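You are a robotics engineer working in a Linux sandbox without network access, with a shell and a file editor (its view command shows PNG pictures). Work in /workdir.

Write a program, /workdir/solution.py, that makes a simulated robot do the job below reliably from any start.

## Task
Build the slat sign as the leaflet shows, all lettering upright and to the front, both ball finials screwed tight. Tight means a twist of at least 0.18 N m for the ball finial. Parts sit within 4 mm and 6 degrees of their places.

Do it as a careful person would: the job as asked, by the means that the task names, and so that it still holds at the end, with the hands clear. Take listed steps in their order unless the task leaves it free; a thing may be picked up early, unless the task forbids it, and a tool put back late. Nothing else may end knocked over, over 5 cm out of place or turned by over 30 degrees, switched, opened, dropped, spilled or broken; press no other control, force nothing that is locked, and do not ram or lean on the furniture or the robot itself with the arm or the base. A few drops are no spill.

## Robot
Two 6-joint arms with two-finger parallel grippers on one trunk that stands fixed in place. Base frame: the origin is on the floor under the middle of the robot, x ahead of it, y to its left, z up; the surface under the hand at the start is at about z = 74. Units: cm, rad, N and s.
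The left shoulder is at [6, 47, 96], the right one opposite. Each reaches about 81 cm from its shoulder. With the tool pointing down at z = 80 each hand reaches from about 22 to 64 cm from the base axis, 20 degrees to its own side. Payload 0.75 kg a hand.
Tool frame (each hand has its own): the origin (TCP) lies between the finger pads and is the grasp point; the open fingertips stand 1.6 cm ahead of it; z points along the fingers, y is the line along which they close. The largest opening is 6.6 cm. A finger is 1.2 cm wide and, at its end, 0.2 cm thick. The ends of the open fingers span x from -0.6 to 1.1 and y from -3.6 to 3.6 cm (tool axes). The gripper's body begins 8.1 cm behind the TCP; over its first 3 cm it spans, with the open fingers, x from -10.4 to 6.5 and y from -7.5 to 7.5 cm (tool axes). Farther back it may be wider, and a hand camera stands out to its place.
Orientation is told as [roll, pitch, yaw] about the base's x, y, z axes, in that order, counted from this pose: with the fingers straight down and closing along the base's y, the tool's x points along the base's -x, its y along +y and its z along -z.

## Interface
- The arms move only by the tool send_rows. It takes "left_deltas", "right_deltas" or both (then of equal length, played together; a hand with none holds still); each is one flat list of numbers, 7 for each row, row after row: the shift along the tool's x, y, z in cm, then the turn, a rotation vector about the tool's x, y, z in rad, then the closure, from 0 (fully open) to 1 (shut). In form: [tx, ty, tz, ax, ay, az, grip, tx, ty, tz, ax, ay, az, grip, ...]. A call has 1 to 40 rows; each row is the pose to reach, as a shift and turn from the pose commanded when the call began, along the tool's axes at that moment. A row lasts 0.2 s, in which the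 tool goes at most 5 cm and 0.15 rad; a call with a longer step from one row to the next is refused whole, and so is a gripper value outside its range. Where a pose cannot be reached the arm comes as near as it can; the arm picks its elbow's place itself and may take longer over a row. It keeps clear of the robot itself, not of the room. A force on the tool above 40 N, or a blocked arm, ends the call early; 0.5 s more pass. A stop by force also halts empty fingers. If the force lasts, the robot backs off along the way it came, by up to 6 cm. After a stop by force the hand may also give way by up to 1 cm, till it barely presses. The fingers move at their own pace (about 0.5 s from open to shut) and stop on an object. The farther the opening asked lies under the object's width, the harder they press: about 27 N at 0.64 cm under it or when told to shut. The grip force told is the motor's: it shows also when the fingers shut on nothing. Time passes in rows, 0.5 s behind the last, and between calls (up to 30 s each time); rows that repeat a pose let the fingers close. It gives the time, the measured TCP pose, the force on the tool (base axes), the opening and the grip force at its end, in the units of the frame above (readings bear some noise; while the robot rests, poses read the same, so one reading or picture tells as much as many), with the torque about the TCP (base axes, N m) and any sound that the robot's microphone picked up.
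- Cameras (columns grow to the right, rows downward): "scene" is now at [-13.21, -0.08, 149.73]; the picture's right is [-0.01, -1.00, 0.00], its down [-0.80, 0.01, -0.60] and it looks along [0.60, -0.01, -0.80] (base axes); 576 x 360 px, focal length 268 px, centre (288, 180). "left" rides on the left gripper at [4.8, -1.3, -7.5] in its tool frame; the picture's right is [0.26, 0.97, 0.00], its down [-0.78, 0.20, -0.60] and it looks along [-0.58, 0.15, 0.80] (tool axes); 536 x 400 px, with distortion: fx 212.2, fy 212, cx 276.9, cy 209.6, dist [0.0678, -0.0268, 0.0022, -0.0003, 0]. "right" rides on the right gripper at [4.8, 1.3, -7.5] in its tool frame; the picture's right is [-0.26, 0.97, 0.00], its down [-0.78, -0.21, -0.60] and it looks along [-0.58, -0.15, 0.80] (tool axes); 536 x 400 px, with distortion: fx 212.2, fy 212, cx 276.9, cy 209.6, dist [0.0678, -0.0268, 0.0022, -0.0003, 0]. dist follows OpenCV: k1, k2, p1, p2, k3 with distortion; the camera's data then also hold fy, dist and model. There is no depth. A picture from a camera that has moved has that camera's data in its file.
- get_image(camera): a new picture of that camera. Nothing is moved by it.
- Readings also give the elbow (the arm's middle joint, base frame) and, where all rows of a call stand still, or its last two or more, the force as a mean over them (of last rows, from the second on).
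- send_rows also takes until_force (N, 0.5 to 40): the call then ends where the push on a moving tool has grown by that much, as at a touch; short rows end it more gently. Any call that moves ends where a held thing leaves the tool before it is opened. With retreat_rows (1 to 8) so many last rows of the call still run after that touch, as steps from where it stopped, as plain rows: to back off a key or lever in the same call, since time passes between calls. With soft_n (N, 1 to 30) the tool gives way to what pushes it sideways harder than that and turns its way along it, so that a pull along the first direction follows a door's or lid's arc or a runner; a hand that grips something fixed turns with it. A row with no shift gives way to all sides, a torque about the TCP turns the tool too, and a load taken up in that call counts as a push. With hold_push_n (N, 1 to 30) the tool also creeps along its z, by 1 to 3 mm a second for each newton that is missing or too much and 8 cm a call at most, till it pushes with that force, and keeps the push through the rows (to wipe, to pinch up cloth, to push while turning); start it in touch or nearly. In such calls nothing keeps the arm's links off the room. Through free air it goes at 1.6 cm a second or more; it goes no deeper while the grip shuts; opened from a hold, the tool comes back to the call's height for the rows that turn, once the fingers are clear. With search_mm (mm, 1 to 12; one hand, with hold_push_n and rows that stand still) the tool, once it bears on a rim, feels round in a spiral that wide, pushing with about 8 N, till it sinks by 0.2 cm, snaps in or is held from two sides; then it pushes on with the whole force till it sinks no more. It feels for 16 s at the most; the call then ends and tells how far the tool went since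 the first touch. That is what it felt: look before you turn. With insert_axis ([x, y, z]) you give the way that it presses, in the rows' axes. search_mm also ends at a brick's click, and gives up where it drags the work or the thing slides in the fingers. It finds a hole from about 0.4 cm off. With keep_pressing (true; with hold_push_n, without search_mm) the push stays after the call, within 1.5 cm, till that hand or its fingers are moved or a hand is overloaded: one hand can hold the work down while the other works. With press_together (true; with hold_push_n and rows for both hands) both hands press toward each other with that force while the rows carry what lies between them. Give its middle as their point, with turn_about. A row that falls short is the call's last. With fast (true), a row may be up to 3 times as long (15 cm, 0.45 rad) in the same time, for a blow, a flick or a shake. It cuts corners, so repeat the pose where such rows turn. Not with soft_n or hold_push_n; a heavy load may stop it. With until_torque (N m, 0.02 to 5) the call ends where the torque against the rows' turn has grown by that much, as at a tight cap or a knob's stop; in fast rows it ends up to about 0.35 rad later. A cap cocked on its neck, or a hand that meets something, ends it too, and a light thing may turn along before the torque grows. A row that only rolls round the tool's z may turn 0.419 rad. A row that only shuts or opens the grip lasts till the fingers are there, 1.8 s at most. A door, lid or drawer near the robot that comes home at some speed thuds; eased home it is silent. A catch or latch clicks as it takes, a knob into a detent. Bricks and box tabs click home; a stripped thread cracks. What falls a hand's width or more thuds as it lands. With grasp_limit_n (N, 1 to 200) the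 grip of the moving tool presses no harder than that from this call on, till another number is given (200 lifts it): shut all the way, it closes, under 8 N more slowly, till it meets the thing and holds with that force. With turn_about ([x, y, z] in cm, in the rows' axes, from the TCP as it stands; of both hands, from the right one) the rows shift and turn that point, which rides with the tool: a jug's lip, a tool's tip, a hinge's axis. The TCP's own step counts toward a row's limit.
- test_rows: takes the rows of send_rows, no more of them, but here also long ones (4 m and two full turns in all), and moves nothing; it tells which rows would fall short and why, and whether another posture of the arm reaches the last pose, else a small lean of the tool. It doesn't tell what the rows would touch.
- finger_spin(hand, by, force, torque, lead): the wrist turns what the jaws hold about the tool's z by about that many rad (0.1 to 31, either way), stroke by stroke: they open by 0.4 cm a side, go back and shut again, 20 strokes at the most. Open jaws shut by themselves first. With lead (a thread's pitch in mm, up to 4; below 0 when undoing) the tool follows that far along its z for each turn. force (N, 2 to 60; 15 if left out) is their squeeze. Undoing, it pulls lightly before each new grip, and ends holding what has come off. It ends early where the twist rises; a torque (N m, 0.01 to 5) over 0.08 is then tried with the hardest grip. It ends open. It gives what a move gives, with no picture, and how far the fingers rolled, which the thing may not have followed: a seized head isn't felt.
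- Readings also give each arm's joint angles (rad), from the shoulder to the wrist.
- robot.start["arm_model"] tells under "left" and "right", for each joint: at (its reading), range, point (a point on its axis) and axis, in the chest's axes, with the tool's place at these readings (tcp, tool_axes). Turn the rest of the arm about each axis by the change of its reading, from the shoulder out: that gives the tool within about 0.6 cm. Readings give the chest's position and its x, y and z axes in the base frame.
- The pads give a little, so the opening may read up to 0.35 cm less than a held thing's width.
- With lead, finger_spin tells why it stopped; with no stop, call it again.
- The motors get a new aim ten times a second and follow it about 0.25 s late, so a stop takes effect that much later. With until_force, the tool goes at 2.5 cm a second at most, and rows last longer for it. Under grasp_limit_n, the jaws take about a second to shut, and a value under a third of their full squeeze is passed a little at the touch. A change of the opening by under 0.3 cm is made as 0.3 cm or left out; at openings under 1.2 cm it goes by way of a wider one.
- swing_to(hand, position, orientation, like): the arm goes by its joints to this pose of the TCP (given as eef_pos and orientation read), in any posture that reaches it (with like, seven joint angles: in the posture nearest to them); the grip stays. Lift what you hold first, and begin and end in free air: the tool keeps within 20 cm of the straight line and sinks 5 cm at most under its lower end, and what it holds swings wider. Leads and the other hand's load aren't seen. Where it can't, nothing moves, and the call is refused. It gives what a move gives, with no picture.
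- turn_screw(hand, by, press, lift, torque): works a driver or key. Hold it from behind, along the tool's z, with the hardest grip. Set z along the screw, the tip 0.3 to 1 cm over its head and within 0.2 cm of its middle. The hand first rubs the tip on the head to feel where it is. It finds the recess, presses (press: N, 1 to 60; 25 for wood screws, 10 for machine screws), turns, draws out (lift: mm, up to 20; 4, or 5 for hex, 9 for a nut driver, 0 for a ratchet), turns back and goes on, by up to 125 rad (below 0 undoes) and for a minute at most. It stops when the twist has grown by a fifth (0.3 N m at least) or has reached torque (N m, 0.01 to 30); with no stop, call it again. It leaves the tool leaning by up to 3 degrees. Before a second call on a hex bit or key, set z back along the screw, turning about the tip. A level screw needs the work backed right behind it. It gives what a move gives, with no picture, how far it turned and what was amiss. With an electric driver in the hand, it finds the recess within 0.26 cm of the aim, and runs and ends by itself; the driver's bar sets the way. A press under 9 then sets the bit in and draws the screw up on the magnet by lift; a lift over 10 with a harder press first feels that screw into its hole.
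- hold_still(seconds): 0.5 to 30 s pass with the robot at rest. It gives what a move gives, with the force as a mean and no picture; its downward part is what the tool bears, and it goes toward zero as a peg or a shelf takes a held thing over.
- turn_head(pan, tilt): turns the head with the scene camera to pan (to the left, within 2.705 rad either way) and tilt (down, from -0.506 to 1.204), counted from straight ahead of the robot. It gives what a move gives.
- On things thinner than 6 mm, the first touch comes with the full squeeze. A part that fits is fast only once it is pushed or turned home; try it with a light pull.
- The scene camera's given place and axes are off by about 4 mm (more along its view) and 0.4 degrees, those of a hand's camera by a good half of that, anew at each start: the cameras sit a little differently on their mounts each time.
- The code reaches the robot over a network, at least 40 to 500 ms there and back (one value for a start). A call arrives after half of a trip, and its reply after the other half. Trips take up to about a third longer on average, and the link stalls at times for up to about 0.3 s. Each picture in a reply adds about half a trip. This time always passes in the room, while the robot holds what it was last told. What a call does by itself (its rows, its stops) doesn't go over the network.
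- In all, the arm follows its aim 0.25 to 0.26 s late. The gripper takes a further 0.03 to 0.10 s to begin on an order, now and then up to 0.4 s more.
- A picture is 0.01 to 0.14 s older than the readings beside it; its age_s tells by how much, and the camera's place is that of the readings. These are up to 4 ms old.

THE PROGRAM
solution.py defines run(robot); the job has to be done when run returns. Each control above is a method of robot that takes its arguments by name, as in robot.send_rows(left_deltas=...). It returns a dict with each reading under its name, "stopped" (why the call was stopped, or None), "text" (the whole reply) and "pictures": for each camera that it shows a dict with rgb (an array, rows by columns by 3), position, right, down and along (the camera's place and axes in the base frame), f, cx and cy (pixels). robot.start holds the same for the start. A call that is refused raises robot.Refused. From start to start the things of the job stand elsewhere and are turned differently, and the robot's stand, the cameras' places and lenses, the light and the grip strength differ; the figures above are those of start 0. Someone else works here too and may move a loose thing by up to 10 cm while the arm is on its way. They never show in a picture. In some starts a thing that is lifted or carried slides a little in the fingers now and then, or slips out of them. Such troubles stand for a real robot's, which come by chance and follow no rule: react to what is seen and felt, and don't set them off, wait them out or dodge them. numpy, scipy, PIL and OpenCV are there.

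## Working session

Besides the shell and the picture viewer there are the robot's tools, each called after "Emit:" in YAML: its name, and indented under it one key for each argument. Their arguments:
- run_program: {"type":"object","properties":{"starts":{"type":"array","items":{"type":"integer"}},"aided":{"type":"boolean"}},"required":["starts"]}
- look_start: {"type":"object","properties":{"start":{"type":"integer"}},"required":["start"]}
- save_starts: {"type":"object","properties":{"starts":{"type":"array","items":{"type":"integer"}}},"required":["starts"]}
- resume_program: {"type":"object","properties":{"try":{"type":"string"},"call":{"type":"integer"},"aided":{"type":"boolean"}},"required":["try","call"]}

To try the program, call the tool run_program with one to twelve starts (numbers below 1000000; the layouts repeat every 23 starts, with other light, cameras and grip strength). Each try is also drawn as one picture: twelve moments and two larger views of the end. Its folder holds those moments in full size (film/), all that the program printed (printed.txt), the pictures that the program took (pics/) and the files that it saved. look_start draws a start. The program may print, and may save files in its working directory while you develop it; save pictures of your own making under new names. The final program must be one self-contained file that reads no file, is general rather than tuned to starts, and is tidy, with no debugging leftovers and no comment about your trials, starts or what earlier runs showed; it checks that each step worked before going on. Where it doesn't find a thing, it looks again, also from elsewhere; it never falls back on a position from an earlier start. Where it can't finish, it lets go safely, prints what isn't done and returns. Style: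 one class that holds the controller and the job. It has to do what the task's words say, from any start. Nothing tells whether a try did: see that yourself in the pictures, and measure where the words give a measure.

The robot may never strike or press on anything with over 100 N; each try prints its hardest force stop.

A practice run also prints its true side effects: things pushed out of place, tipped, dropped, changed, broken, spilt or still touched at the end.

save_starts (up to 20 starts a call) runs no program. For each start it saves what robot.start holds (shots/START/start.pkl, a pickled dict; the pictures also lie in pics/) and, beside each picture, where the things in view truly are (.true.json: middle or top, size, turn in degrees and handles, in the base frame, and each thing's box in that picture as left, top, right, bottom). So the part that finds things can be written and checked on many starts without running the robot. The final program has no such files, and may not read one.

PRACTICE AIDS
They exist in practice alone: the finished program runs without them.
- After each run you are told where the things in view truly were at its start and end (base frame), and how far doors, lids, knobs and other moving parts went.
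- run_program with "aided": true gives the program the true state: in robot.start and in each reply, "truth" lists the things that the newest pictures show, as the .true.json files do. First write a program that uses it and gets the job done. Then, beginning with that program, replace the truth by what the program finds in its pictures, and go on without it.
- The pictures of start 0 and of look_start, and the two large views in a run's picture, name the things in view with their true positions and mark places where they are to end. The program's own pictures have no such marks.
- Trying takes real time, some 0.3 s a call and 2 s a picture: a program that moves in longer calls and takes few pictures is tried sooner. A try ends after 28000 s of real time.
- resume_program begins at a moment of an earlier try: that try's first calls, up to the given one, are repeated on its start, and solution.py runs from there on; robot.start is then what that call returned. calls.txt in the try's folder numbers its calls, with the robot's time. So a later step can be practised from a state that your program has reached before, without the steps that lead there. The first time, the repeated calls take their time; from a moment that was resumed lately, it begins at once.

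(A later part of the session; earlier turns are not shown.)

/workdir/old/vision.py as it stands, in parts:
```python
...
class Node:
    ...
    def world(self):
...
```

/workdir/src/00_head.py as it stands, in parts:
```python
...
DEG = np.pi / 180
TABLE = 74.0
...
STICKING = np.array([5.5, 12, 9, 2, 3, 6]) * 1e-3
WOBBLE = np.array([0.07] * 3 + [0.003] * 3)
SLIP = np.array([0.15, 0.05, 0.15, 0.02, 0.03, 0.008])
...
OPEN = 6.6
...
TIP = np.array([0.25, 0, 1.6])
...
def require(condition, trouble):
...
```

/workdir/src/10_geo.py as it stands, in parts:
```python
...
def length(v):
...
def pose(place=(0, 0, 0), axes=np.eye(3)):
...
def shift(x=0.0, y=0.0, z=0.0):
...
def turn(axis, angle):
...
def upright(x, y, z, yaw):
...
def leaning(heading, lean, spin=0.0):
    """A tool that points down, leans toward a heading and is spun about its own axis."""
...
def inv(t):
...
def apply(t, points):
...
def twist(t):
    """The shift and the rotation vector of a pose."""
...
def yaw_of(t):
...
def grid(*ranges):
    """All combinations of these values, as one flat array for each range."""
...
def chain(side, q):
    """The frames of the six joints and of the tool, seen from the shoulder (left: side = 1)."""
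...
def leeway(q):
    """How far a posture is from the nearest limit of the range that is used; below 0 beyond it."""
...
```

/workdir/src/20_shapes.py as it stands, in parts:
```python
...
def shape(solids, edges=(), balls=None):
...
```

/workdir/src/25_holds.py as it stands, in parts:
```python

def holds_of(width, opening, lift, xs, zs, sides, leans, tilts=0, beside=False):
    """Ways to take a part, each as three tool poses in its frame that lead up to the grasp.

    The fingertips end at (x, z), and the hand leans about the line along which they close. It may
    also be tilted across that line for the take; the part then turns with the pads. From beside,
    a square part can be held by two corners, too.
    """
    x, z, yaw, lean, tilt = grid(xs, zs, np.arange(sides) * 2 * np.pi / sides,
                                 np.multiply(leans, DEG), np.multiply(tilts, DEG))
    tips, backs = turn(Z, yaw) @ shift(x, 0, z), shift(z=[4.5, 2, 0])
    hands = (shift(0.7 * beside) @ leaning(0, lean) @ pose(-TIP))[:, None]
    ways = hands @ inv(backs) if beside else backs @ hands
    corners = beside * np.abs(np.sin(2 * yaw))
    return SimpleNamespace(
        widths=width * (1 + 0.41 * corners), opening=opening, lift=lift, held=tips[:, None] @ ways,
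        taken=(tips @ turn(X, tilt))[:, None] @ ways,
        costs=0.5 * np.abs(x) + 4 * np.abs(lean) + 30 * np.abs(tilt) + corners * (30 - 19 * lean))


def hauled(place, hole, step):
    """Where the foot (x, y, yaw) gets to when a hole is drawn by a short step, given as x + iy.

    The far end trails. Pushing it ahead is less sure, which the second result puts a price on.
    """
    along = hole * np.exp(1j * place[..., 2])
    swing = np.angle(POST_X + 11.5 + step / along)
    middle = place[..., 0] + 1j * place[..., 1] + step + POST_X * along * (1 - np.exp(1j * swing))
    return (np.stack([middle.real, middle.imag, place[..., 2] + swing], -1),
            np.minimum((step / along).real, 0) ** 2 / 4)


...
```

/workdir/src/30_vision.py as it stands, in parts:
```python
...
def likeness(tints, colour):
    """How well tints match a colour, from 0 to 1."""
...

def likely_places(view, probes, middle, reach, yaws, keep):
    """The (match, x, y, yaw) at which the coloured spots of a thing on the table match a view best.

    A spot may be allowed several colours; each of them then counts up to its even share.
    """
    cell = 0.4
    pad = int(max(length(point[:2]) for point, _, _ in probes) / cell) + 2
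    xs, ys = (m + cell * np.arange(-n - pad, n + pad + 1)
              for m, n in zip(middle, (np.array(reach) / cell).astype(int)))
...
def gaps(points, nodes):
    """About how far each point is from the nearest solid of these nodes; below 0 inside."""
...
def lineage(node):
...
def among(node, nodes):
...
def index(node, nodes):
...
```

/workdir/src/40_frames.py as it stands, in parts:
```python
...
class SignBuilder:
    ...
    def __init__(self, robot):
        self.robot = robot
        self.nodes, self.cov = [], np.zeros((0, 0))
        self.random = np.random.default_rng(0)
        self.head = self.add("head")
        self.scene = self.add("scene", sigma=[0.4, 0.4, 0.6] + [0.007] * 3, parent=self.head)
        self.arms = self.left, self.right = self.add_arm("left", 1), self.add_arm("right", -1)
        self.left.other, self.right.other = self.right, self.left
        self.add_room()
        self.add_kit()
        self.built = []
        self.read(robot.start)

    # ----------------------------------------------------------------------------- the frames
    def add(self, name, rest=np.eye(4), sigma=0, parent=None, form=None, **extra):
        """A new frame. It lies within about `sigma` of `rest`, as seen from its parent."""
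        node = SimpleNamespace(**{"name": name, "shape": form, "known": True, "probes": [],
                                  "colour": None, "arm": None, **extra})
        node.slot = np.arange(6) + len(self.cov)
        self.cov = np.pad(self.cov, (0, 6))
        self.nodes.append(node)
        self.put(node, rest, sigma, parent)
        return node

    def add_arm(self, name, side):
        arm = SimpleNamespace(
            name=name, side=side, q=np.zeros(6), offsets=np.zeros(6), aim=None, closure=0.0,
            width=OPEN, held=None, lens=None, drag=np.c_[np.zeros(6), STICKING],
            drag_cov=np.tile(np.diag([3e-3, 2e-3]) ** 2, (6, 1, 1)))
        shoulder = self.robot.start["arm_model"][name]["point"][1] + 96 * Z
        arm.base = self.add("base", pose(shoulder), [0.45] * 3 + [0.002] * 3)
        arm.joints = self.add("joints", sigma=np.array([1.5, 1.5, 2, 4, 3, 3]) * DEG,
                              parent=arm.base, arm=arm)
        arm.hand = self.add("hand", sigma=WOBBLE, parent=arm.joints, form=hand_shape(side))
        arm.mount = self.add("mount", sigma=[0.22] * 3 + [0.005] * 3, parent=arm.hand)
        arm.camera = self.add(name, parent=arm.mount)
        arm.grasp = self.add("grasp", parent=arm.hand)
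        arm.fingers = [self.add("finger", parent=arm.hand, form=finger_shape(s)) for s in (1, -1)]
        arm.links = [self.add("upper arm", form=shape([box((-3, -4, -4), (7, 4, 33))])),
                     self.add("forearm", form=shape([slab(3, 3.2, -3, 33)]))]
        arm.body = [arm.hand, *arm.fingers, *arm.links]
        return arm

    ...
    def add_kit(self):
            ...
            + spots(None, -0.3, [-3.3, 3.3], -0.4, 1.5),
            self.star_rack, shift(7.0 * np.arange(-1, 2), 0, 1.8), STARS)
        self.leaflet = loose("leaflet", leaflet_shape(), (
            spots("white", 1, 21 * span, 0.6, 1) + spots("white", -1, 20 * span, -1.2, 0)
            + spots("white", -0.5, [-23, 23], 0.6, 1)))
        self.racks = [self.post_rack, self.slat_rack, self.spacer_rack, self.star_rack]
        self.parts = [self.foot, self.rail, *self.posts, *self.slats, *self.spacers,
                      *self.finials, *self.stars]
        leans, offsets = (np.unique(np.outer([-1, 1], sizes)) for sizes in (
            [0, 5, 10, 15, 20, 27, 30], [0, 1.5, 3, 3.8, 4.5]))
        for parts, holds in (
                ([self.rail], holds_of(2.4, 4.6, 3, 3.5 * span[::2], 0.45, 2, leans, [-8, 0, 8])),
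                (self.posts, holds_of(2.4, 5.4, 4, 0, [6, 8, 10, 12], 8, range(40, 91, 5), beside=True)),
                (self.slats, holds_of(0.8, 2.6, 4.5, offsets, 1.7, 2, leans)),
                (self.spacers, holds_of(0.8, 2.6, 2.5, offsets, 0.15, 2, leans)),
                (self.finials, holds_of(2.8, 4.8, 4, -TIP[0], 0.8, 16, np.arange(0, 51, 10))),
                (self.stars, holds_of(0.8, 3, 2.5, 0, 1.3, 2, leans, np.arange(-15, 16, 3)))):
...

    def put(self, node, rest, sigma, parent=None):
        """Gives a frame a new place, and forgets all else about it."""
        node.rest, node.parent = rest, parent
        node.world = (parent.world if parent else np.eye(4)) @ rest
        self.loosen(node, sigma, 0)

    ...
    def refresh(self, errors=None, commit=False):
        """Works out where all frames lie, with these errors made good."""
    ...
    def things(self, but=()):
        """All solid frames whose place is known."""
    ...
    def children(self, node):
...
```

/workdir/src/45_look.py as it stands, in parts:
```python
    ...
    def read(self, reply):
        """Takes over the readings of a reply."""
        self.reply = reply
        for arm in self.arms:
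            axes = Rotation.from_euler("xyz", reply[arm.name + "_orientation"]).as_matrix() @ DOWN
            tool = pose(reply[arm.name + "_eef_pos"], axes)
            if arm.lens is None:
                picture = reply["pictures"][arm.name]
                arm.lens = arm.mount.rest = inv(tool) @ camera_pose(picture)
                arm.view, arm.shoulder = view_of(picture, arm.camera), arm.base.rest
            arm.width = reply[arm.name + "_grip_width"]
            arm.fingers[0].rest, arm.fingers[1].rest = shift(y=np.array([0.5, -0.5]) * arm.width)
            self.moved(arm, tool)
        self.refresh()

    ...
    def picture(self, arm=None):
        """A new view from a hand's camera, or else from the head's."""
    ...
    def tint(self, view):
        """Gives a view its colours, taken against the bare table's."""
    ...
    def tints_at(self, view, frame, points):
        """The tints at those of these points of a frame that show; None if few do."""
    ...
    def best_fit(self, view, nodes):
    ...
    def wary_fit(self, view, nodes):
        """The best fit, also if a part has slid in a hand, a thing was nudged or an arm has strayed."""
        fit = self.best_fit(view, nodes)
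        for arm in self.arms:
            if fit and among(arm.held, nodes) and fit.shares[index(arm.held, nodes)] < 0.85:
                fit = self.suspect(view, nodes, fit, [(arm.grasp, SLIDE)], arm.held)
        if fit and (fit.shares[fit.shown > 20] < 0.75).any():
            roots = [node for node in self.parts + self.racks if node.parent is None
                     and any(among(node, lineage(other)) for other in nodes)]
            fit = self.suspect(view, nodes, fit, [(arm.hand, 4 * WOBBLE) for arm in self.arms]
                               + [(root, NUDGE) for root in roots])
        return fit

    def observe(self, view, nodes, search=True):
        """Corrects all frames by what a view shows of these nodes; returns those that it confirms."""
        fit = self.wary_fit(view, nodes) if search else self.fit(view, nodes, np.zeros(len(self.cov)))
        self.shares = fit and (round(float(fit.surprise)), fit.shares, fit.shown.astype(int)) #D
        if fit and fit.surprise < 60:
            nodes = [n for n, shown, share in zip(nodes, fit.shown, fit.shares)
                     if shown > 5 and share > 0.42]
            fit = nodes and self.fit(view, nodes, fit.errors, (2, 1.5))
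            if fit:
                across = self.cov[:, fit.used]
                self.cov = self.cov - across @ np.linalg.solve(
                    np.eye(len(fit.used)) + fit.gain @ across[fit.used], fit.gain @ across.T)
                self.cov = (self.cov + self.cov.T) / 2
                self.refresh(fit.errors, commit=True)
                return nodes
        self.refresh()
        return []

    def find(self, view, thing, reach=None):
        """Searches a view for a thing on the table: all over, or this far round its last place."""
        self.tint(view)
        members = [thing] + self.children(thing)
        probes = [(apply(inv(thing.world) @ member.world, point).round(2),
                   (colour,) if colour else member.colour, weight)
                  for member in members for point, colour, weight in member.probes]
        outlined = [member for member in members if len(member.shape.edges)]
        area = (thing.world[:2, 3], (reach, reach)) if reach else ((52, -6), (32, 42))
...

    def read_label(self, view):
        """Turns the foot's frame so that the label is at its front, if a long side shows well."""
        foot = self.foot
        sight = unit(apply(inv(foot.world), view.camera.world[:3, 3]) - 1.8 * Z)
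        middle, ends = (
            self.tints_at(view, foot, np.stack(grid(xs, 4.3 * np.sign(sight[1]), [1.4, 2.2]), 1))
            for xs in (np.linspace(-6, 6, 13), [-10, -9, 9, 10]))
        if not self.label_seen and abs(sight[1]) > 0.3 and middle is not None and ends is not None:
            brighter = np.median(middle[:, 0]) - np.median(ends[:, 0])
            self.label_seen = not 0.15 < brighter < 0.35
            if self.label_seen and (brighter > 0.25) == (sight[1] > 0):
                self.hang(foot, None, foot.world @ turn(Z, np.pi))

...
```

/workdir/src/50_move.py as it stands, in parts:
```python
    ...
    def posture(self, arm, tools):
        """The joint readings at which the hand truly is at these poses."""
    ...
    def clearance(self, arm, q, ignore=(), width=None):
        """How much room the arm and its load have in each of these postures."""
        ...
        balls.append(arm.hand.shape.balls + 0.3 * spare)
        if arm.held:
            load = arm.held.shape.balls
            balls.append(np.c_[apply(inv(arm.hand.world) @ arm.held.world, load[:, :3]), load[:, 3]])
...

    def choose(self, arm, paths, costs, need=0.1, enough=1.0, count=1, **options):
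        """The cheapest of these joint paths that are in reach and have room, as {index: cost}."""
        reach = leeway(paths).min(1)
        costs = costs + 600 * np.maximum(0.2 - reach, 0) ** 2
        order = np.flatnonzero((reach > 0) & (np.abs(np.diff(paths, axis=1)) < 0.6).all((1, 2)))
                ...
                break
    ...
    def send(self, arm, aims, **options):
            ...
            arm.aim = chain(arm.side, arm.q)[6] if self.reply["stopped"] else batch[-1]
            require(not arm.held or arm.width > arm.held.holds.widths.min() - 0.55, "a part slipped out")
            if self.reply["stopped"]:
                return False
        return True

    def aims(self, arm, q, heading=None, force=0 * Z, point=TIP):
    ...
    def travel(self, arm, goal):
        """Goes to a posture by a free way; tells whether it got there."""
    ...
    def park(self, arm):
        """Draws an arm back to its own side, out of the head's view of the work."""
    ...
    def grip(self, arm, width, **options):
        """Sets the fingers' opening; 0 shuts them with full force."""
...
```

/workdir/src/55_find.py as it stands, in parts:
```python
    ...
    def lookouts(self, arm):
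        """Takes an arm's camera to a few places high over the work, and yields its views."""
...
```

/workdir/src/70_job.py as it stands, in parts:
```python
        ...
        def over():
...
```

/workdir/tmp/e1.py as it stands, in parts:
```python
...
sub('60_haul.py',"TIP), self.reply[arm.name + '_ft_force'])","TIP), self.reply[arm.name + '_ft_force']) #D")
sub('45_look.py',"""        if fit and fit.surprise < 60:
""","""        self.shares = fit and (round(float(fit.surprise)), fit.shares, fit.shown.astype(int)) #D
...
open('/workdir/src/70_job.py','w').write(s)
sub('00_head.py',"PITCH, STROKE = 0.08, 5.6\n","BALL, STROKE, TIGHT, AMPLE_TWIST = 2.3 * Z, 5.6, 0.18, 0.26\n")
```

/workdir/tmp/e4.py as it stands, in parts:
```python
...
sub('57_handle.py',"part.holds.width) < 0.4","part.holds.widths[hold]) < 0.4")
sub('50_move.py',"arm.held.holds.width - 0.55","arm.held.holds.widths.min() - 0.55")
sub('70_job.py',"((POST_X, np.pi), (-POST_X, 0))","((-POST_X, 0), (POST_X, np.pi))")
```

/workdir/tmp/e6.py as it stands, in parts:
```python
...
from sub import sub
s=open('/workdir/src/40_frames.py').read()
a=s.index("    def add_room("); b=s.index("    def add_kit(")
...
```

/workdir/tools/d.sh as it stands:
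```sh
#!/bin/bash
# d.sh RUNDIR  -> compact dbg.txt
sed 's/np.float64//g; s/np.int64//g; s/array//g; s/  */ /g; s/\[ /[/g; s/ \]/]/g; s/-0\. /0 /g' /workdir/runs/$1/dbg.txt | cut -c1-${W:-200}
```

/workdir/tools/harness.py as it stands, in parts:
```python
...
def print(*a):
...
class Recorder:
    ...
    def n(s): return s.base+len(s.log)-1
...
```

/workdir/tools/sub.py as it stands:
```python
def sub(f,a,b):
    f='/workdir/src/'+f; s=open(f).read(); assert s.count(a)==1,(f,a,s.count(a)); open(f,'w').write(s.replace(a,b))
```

```bash
cd /workdir && grep -c "NOT SEEN" runs/0{38,40}_*/dbg.txt | tr '\n' ' '; echo; grep -h -i -E "reach|STOPPED|REFUSED|thud|click|heard" runs/0{38,40}_*/dbg.txt | sed 's/^# [0-9]* //; s/[0-9.-]\+/N/g' | cut -c1-220 | sort | uniq -c | sort -rn | head -20; W=170 tools/d.sh 040_start6 | awk '/checkpoint 15/,/checkpoint 16/' | head -40
```

```text
runs/038_start1/dbg.txt:0 runs/038_start2/dbg.txt:0 runs/038_start3/dbg.txt:0 runs/038_start4/dbg.txt:0 runs/040_start1/dbg.txt:0 runs/040_start11/dbg.txt:2 runs/040_start12/dbg.txt:6 runs/040_start13/dbg.txt:1 runs/040_start14/dbg.txt:0 runs/040_start15/dbg.txt:2 runs/040_start2/dbg.txt:0 runs/040_start5/dbg.txt:5 runs/040_start6/dbg.txt:0 runs/040_start7/dbg.txt:0 runs/040_start8/dbg.txt:0 runs/040_start9/dbg.txt:0 
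      5 send_rows left hand out of reach, approached as far as the arm can: row N (row N: the arm is stretched; short by N cm and N rad)
      2 send_rows left hand out of reach, approached as far as the arm can: row N (row N: joint N at its end (N is at the shoulder); short by N cm and N rad)
      1 send_rows left hand out of reach, approached as far as the arm can: row N (row N: the arm would meet the robot's body; short by N cm and N rad)
      1 send_rows heard: thud
      1 send_rows STOPPED stopped in row N (left hand): the held thing left the tool; the commanded pose is now the measured one
== checkpoint 15 call 1139 cpu 98
plan red star right 50 [0. 0. 1.3 0 -2.97 -0.] 0.0 2.74
# 1144 near red star 11 (5, ([0.92, 0.85, 0.96]), ([5, 11, 8]))
# 1146 near red star 4.5 (0, ([0.94, 0.86, 0.92]), ([4, 12, 13]))
take red star right short [-0.09 0.1 0.1] width 0.72 32.5
# 1157 held 0.72 [0.05 0. 1.55 0. 0.02 -0.] (2, ([0.87]), ([21]))
# 1159 seen 2 [[-0.67, 0.03, 2.62]] [0.94 0.46 1.56] (1, ([0.87, 0.66]), ([21, 11]))
vantage [0.73 0.88] [(1), (20.0), (70.0), (180.0), (14)]
# 1161 seen 0 [[-0.43, 0.05, 2.59]] [0.95 0.5 1.56] None
# 1170 seen 0 [[0.02, -0.0, 1.37]] [1.07 0.7 1.56] None
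 path [-0.07 -0.05 -0.78] [3.5, 7.1, 8.8]
# 1172 seen 0 [[-0.05, 0.08, 1.03]] [1.9 0.92 2.16] None
in 0 [0.07]
# 1174 seen 0 [[-0.08, 0.12, 2.12]] [1.92 0.98 2.17] None
# 1183 seen 0 [[0.01, -0.04, 1.27]] [1.94 1.01 2.17] None
 path [-0.02 0. -0.8] [2.9, 8.0, 7.6]
# 1185 seen 0 [[0.01, 0.03, 1.05]] [2.48 1.16 2.63] None
in 1 [0.05]
vantage [0.92 1.44] [(0), (0.0), (55.0), (180.0), (18)]
# 1189 seen 2 [[-0.28, 0.24, 2.15]] [0.35 0.92 0.54] (4, ([0.74, 0.79]), ([44, 261]))
# 1198 seen 2 [[-0.05, -0.04, 1.27]] [0.3 0.82 0.52] (1, ([0.76, 0.81]), ([43, 259]))
# 1207 seen 2 [[0.02, 0.02, 1.37]] [0.27 0.76 0.48] (1, ([0.74, 0.8]), ([43, 259]))
 path [-0.04 0.01 0.04] [5.4, 10.5, 3.8]
# 1209 seen 2 [[0.05, 0.09, 0.25]] [0.33 0.85 0.62] (3, ([0.76, 0.77]), ([36, 251]))
in 2 [0.85]
down [4.8, 8.9, 2.8] [[0.03, 0.09, -0.06]]
push [2.8, 5.4, 14.5] [[0.09, 0.09, -0.1]]
vantage [0.39 0.43] [(0), (119.99999999999999), (40.0), (90.0), (18)]
# 1216 seen 2 [[0.01, -0.0, -0.06]] [0.28 0.22 0.54] (4, ([0.83, 0.83]), ([64, 216]))
after [0. 0 -0.06 0.05 -0.12 -0.61]
== checkpoint 16 call 1216 cpu 105
```

```bash
cd /workdir && grep -c "^take" runs/0{38,40}_*/dbg.txt | sed 's/runs.//; s/.dbg.txt//' | tr '\n' ' '; echo; for s in 13 15; do W=170 tools/d.sh 040_start$s | grep -B2 -A3 "NOT SEEN"; echo; done; for r in runs/0{38,40}_*; do tools/d.sh $(basename $r) | grep -E "^after" ; done | tr -d '[]' | awk '{for(i=2;i<=7;i++){v=$i<0?-$i:$i; if(v>m[i])m[i]=v}; if(($4>0.25||$4<-0.25)||($6>1.5||$6<-1.5))print} END{print NR,m[2],m[3],m[4],m[5],m[6],m[7]}'; for r in runs/0{38,40}_*; do tools/d.sh $(basename $r) | grep -E " held " ; done | tr -d '[]()' | awk '{if($5>0.6||$5<-0.1||$7<1.3||$7>1.9||$9>0.04||$9<-0.04)print}'
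```

```text
038_start1:3 038_start2:3 038_start3:23 038_start4:23 040_start1:6 040_start11:4 040_start12:10 040_start13:23 040_start14:3 040_start15:23 040_start2:4 040_start5:10 040_start6:23 040_start7:3 040_start8:5 040_start9:10 
== checkpoint clear call 79 cpu 15
# 84 near foot 11 (1, ([0.88]), ([93]))
# 86 NOT SEEN foot 4.5 (0, ([0.02]), ([98]))
sought foot [26.34 -1.51 74. -103.48]
# 95 near foot 11 (1, ([0.88]), ([94]))
# 97 near foot 4.5 (1, ([0.89]), ([104]))

plan cross rail left 214 [0. 0. 0.45 3.14 0 0.] 0.0 0.0
# 616 near cross rail 11 (0, ([0.86]), ([88]))
# 618 NOT SEEN cross rail 4.5 (0, ([0.11]), ([112]))
sought cross rail [24.13 41.46 74. -90.61]
plan cross rail left 215 [0. 0. 0.45 3.14 0 0.] 0.0 10.733
# 624 near cross rail 11 (0, ([0.78]), ([185]))
--
plan red star right 40 [0. 0. 1.3 0 -2.88 -0.] 0.0 4.209
# 1108 near red star 11 (2, ([0.94, 0.79, 0.9]), ([7, 12, 10]))
# 1110 NOT SEEN red star 4.5 (1, ([0.84, 0.79, 0.76]), ([5, 12, 12]))
sought star rack [64.08 -32.32 74. -90.18]
plan red star right 40 [0. 0. 1.3 0 -2.88 -0.] 0.0 4.189
# 1116 near red star 11 (0, ([0.84, 0.79, 0.96]), ([7, 13, 11]))

116 0.1 0.12 0.15 0.87 0.4 1.38
# 52 held 2.48 0.04 0. 1.26 0. 0. -0. 8, 0.72, 62
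# 97 send_rows STOPPED stopped in row 5 left hand: the held thing left the tool; the commanded pose is now the measured one
```

```bash
cd /workdir && cp -r src old/src_ctx7
python - <<'E'
import sys; sys.path.insert(0,'tools')
from sub import sub
sub('00_head.py','WOBBLE = np.array([0.07] * 3 + [0.003] * 3)','WOBBLE = np.array([0.1] * 3 + [0.004] * 3)')
sub('45_look.py','(arm.hand, 4 * WOBBLE)','(arm.hand, 3 * WOBBLE)')
sub('45_look.py','if shown > 5 and share > 0.42]','if shown > 3.5 and share > 0.42]')
s=open('src/25_holds.py').read()
a=s.index('def holds_of'); b=s.index('def hauled')
s=s[:a]+'''def holds_of(width, opening, lift, xs, zs, sides, leans, tilts=0, pads=TIP, base=np.eye(4),
             lengthwise=False):
    """Ways to take a part, each as three tool poses in its frame that lead up to the grasp.

    A point between the pads ends at (x, z) over a base, and the hand leans about the line along
    which they close. It comes from above, or lengthwise. It may also be tilted across that line
    for the take; the part then turns with the pads.
    """
    x, z, yaw, lean, tilt = grid(xs, zs, np.arange(sides) * 2 * np.pi / sides,
                                 np.multiply(leans, DEG), np.multiply(tilts, DEG))
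    places, backs = base @ turn(Z, yaw) @ shift(x, 0, z), shift(z=[4.5, 2, 0])
    hands = (leaning(0, lean) @ inv(pose(pads)))[:, None]
    ways = hands @ inv(backs) if lengthwise else backs @ hands
    return SimpleNamespace(
        width=width + 0 * x, opening=opening + 0 * x, lift=lift + 0 * x, yaw=yaw, lean=lean,
        held=places[:, None] @ ways, taken=(places @ turn(X, tilt))[:, None] @ ways,
        cost=0.5 * np.abs(x - np.mean(xs)) + 4 * np.abs(lean) + 30 * np.abs(tilt))


def post_holds():
    """A post is held from beside, by two faces or by two corners."""
    holds = holds_of(2.4, 5.4, 4, 0.7, [6, 8, 10, 12], 8, range(40, 91, 5), lengthwise=True)
    corners = np.abs(np.sin(2 * holds.yaw))
    holds.width *= 1 + 0.41 * corners
    holds.cost += corners * (30 - 19 * holds.lean)
    return holds


def some(holds, which):
    return SimpleNamespace(**{name: values[which] for name, values in vars(holds).items()})


def stances(form, turns):
    """The poses in which a shape, turned in these ways, rests on the middle of a floor."""
    points = apply(turns, form.points)
    low, high = points.min(1), points.max(1)
    return pose(-(low + high * (1, 1, 0)) * (0.5, 0.5, 1)) @ turns


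'''+s[b:]
open('src/25_holds.py','w').write(s)

s=open('src/40_frames.py').read()
a=s.index('        leans, offsets = (np.unique'); b=s.index('    def put(')
s=s[:a]+'''
    def add_holds(self):
        """Gives each part the ways in which it can rest and be taken, also when it lies on a face."""
        def either(*sizes):
            return np.unique(np.outer([-1, 1], sizes))

        leans, offsets = either(0, 5, 10, 15, 20, 27, 30), either(0, 1.5, 3, 3.8, 4.5)
        tilts, rolls = either(0, 5, 10, 15), turn(X, np.array([0, -90, 90, -45, 45]) * DEG)
        flat = [shift(z=1.45) @ roll @ shift(z=-0.4) for roll in rolls[1:3]]
        for parts, turns, holds in (
                ([self.rail], rolls[:1], [holds_of(2.4, 4.6, 3, either(0, 1.75, 3.5), 0.45, 2, leans, tilts)]),
                (self.posts, turn(Y, np.pi / 2) @ turn(Z, np.arange(4) * np.pi / 2), [post_holds()]),
                (self.slats, rolls, [holds_of(0.8, 2.6, 4.5, offsets, 1.7, 2, leans, tilts)] + [
                    holds_of(2.9, 3.9, 4, offsets, 0.15, 2, either(0, 15, 30, 40, 50), base=base,
                             lengthwise=True) for base in flat]),
                (self.spacers, rolls[:1], [holds_of(0.8, 2.6, 2.5, offsets, 0.15, 2, leans, tilts)]),
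                (self.finials, turn(X, [0, 73 * DEG]), [
                    holds_of(2.8, 4.8, 4, 0, 2.35, 16, range(0, 61, 10), pads=0.1 * X, lengthwise=True)]),
                (self.stars, rolls[:2], [holds_of(0.8, 3, 2.5, 0, 1.3, 2, leans, either(*range(0, 16, 3)))])):
            for part in parts:
                part.stances, part.holds = stances(part.shape, turns), holds

'''+s[b:]
s=s.replace('''        self.add_kit()
        self.built = []
''','''        self.add_kit()
        self.add_holds()
        self.built, self.part = [], self.foot
''')
s=s.replace('''"colour": None, "arm": None, **extra})''','''"colour": None, "arm": None, "stances": np.eye(4)[None], **extra})''')
s=s.replace('width=OPEN, held=None, lens=None,','width=OPEN, hold=None, held=None, lens=None,')
open('src/40_frames.py','w').write(s)
E
grep -n "TINTS\|\.colour" src/*.py
```

```text
src/00_head.py:55:TINTS = {
src/30_vision.py:156:    margins = np.minimum(tints - TINTS[colour][0], TINTS[colour][1] - tints) / (0.3, 0.08, 0.08)
src/45_look.py:175:                   (colour,) if colour else member.colour, weight)
src/45_look.py:237:            part.colour, part.name = (colour,), f"{colour} {part.name}"
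src/55_find.py:41:            if rack.known and len(parts[0].colour) > 1:
src/57_handle.py:31:        tints = self.tints_at(self.view, part, spots) if part.colour else None
src/57_handle.py:32:        return tints is None or likeness(tints, part.colour[0]).mean() > 0.3
```

```bash
cd /workdir && python - <<'E'
import sys; sys.path.insert(0,'tools')
from sub import sub
s=open('src/40_frames.py').read()
a=s.index('    def add_holds('); b=s.index('    def put(')
s=s[:a]+'''    def add_holds(self):
        """Gives each part the ways in which it can rest and be taken, also when it lies on a face."""
        def either(*sizes):
            return np.unique(np.outer([-1, 1], sizes))

        def flat(level, roll):
            return shift(z=level) @ turn(X, roll * DEG) @ shift(z=-0.4)

        leans, offsets = either(0, 5, 10, 15, 20, 27, 30), either(0, 1.5, 3, 3.8, 4.5)
        tilts, rolls = either(*range(0, 16, 3)), turn(X, np.array([0, -90, 90, -45, 45]) * DEG)
        rail = [holds_of(2.4, 4.6, 3, either(0, 1.75, 3.5), 0.45, 2, leans, either(0, 8))]
        spacer = [holds_of(0.8, 2.6, 2.5, offsets, 0.15, 2, leans, tilts[1::2])]
        slat = [holds_of(0.8, 2.6, 4.5, offsets, 1.7, 2, leans, tilts)]
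        slat += [holds_of(2.9, 3.9, 4, offsets, 0.25, 2, either(0, 15, 30, 40, 50),
                          base=flat(1.45, roll), lengthwise=True) for roll in (-90, 90)]
        finial = [holds_of(2.8, 4.8, 4, 0, 2.35, 16, range(0, 61, 10), pads=0.1 * X, lengthwise=True)]
        star = [holds_of(0.8, 3, 2.5, 0, 1.3, 2, leans, tilts),
                holds_of(2.55, 3.6, 3, 0, [0.3, 0.45], 2, either(10, 20, 30, 40),
                         base=flat(0.8, 90) @ turn(Z, np.pi / 2), lengthwise=True)]
        for parts, turns, holds in (
                ([self.rail], rolls[:1], rail), (self.spacers, rolls[:1], spacer),
                (self.slats, rolls, slat), (self.stars, rolls[:2], star),
                (self.finials, turn(X, [0, 73 * DEG]), finial),
                (self.posts, turn(Y, np.pi / 2) @ turn(Z, np.arange(4) * np.pi / 2), [post_holds()])):
            for part in parts:
                part.stances, part.holds = stances(part.shape, turns), holds

'''+s[b:]
open('src/40_frames.py','w').write(s)

# ---- vision helpers
sub('30_vision.py','''def likely_places(''','''def probes_of(part, stance):
    """The coloured spots by which a part shows in a stance; for a fallen one they follow its shape."""
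    if stance[2, 2] > 0.99:
        return [(apply(stance, point), colour, weight) for point, colour, weight in part.probes]
    steps = 0.6 * np.arange(-24, 25)
    points = np.stack(grid(steps, steps, apply(stance, part.shape.middle)[2]), 1)
    depths = gaps(points, [SimpleNamespace(shape=part.shape, world=stance)])
    return [(point, part.probes[0][1], weight / chosen.sum())
            for chosen, weight in ((depths < -0.1, 1), (np.abs(depths - 1.3) < 0.3, -0.8))
            for point in points[chosen]]


def likely_places(''')

s=open('src/45_look.py').read()
a=s.index('    def find('); b=s.index('    def read_label(')
s=s[:a]+'''    def candidates(self, view, thing, reach, fallen):
        """Yields (match, pose, whether it lies on something) where a thing's colours show in a view."""
        self.tint(view)
        members = [thing] + self.children(thing)
        middle = apply(thing.world, thing.shape.middle)[:2]
        area = (middle, (reach, reach)) if reach else ((52, -6), (32, 42))
        others = self.things(but=[self.table, self.surroundings, *members, *self.left.body, *self.right.body])
        twins = [other for other in others if other.shape is thing.shape and other.colour == thing.colour]
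        for stance in thing.stances if fallen else thing.stances[:1]:
            probes = [(apply(inv(thing.world) @ member.world, point).round(2),
                       (colour,) if colour else member.colour, weight) for member in members
                      for point, colour, weight in probes_of(member, stance if member is thing else np.eye(4))]
            span = 180 if fallen and not among(thing, self.slats) else 90
            yaws = np.arange(-span, span, 3) * DEG + (yaw_of(thing.world) if thing.known else -np.pi / 2)
            yaws = yaws[:1] if among(thing, self.finials) and stance[2, 2] > 0.99 else yaws
            kept = 0
            for match, x, y, yaw in likely_places(view, probes, *area, yaws, 8):
                place = upright(x, y, TABLE, yaw) @ stance
                points, radii = apply(place, thing.shape.balls[:, :3]), thing.shape.balls[:, 3]
                raised = (gaps(points, others) < radii / 2).any()
                taken = (gaps(points, twins) < 1).mean() > 0.7 if fallen else raised
                foreign = not reach and gaps(place[:3, 3], [self.surroundings]) < 0
                if match > 0.2 and kept < 3 and not taken and not foreign:
                    kept += 1
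                    yield match, shift(z=0.7 * raised) @ place, raised

    def find(self, view, thing, reach=None, fallen=False):
        """Searches a view for a thing on the table: all over, or this far round its last place."""
        outlined = [member for member in [thing] + self.children(thing) if len(member.shape.edges)]
        before, cov, options = vars(thing).copy(), self.cov, []
        for match, place, raised in list(self.candidates(view, thing, reach, fallen)):
            self.cov = np.zeros_like(cov)
            self.lay(thing, place, 0.9, raised)
            fit = self.best_fit(view, outlined)
            if fit:
                self.refresh(fit.errors)
                options.append((match + fit.merit - 0.1 * raised, thing.world, raised))
                if fallen: print('   option', match, fit.merit, raised, twist(thing.world)) #D
        self.cov = cov.copy()
        if options:
            _, place, raised = max(options, key=lambda option: option[0])
            self.lay(thing, place, 4, raised)
            if self.observe(view, outlined, search=False):
                return True
        vars(thing).update(before)
        self.cov = cov
        self.refresh()
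        return False

    def lay(self, thing, place, sigma, raised=False):
        """Takes a thing to rest near this place: on the table, or on whatever lies there."""
        doubts = np.array([[sigma, sigma, 0.01], [0.001, 0.001, sigma / 12]])
        if raised:
            doubts = np.maximum(doubts, [[0.6], [0.1]])
        else:
            stance = thing.stances[(thing.stances[:, 2, :3] @ place[2, :3]).argmax()]
            floor = place @ inv(stance)
            place = upright(*floor[:2, 3], TABLE, yaw_of(floor)) @ stance
        doubts = (doubts @ np.abs(place[:3, :3])).ravel()
        doubts[5] *= not among(thing, self.finials)
        self.put(thing, place, doubts)
        thing.known = True
        self.refresh()

'''+s[b:]
open('src/45_look.py','w').write(s)

sub('50_move.py','''        if arm.held:
            load''','''        if arm.held and not among(arm.held, ignore):
            load''')
sub('50_move.py','''    def choose(self, arm, paths, costs, need=0.1, enough=1.0, count=1, **options):
        """The cheapest of these joint paths that are in reach and have room, as {index: cost}."""
        reach = leeway(paths).min(1)
''','''    def choose(self, arm, paths, costs, need=0.1, enough=1.0, count=1, stretch=0.0, **options):
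        """The cheapest of these joint paths that are in reach and have room, as {index: cost}."""
        reach = leeway(paths).min(1) + stretch
''')
sub('50_move.py','''            require(not arm.held or arm.width > arm.held.holds.widths.min() - 0.55, "a part slipped out")
            if self.reply["stopped"]:
                return False
        return True
''','''            if arm.held and arm.width < arm.hold.width / 2:
                self.lose(arm)
            if self.reply["stopped"]:
                return False
        return True

    def lose(self, arm):
        """Breaks off when a part has slipped out. Near its former place, it may have dropped back."""
        part, arm.held = arm.held, None
        parent, rest = part.home
        if parent and length((parent.world @ rest - part.world)[:2, 3]) < 2:
            self.put(part, rest, [0.3, 0.1, 0.1, 0.1, 0.02, 0.02], parent)
        else:
            self.lay(part, part.world, 1)
        raise RuntimeError(f"the {part.name} slipped out")
''')

s=open('src/55_find.py').read()
s=s.replace('''        for arm in self.arms:
            for view in self.lookouts(arm):
                seen''','''        for arm in self.arms:
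            for view in self.lookouts(arm):
                seen''')
s+='''
    def free_arms(self):
        return [arm for arm in self.arms if not arm.held]

    def views_round(self, place):
        """Yields views of a place from the nearest free hand, twice, and from the head."""
        heading, lean, spin, distance = grid(np.arange(0, 360, 30) * DEG, [0, 0.25, 0.5, 0.75],
                                             np.arange(4) * np.pi / 2, [22, 29])
        eyes = pose(place) @ leaning(heading, lean, spin) @ shift(z=-distance) @ turn(Y, 20 * DEG)
        arm = min(self.free_arms(), key=lambda arm: length(arm.base.world[:3, 3] - place))
        self.park(arm.other)
        postures = self.posture(arm, eyes @ pose(-arm.lens[:3, 3]))
        for _ in range(2):
            costs = 8 * lean + 0.1 * distance + 5 * self.random.random(len(lean))
            if any(self.travel(arm, postures[i])
                   for i in self.choose(arm, postures[:, None], costs, 2, 3, count=4)):
                self.grip(arm, OPEN)
                yield self.picture(arm)
        self.park(arm)
        yield self.picture()

    def shows(self, view, part):
        """Tells whether a view shows a part in its place; its neighbours help to fix that."""
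        near = self.children(part.parent) if part.parent else [part]
        if not among(part, self.observe(view, near)):
            return False
        points = [point for point, _, weight in part.probes if weight > 0]
        tints = self.tints_at(view, part, points) if part.colour else None
        return tints is None or likeness(tints, part.colour[0]).mean() > 0.3

    def spot(self, part):
        """Looks for a part in its place, and round there; tells whether it was found."""
        root = lineage(part)[-1]
        for view in self.views_round(apply(part.world, part.shape.middle)):
            if self.shows(view, part) or (part is not self.foot and self.find(view, part, 12, True)):
                return True
            if not among(root, self.parts[1:]) and self.find(view, root, 12) and self.shows(view, part):
                return True
        return False

    def seek(self, part):
        """Makes sure where a part is. If it is not near its last place, it is sought all over."""
        views = itertools.chain([self.picture()], *map(self.lookouts, self.free_arms()))
        require(self.spot(part) or any(self.find(view, part, None, part is not self.foot) and self.spot(part)
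                                       for view in views), f"the {part.name} is lost")
        print('#', self.robot.n(), 'sought', part.name, twist(part.world), part.parent and part.parent.name) #D
'''
open('src/55_find.py','w').write(s)
E
```

```text
(no output)
```

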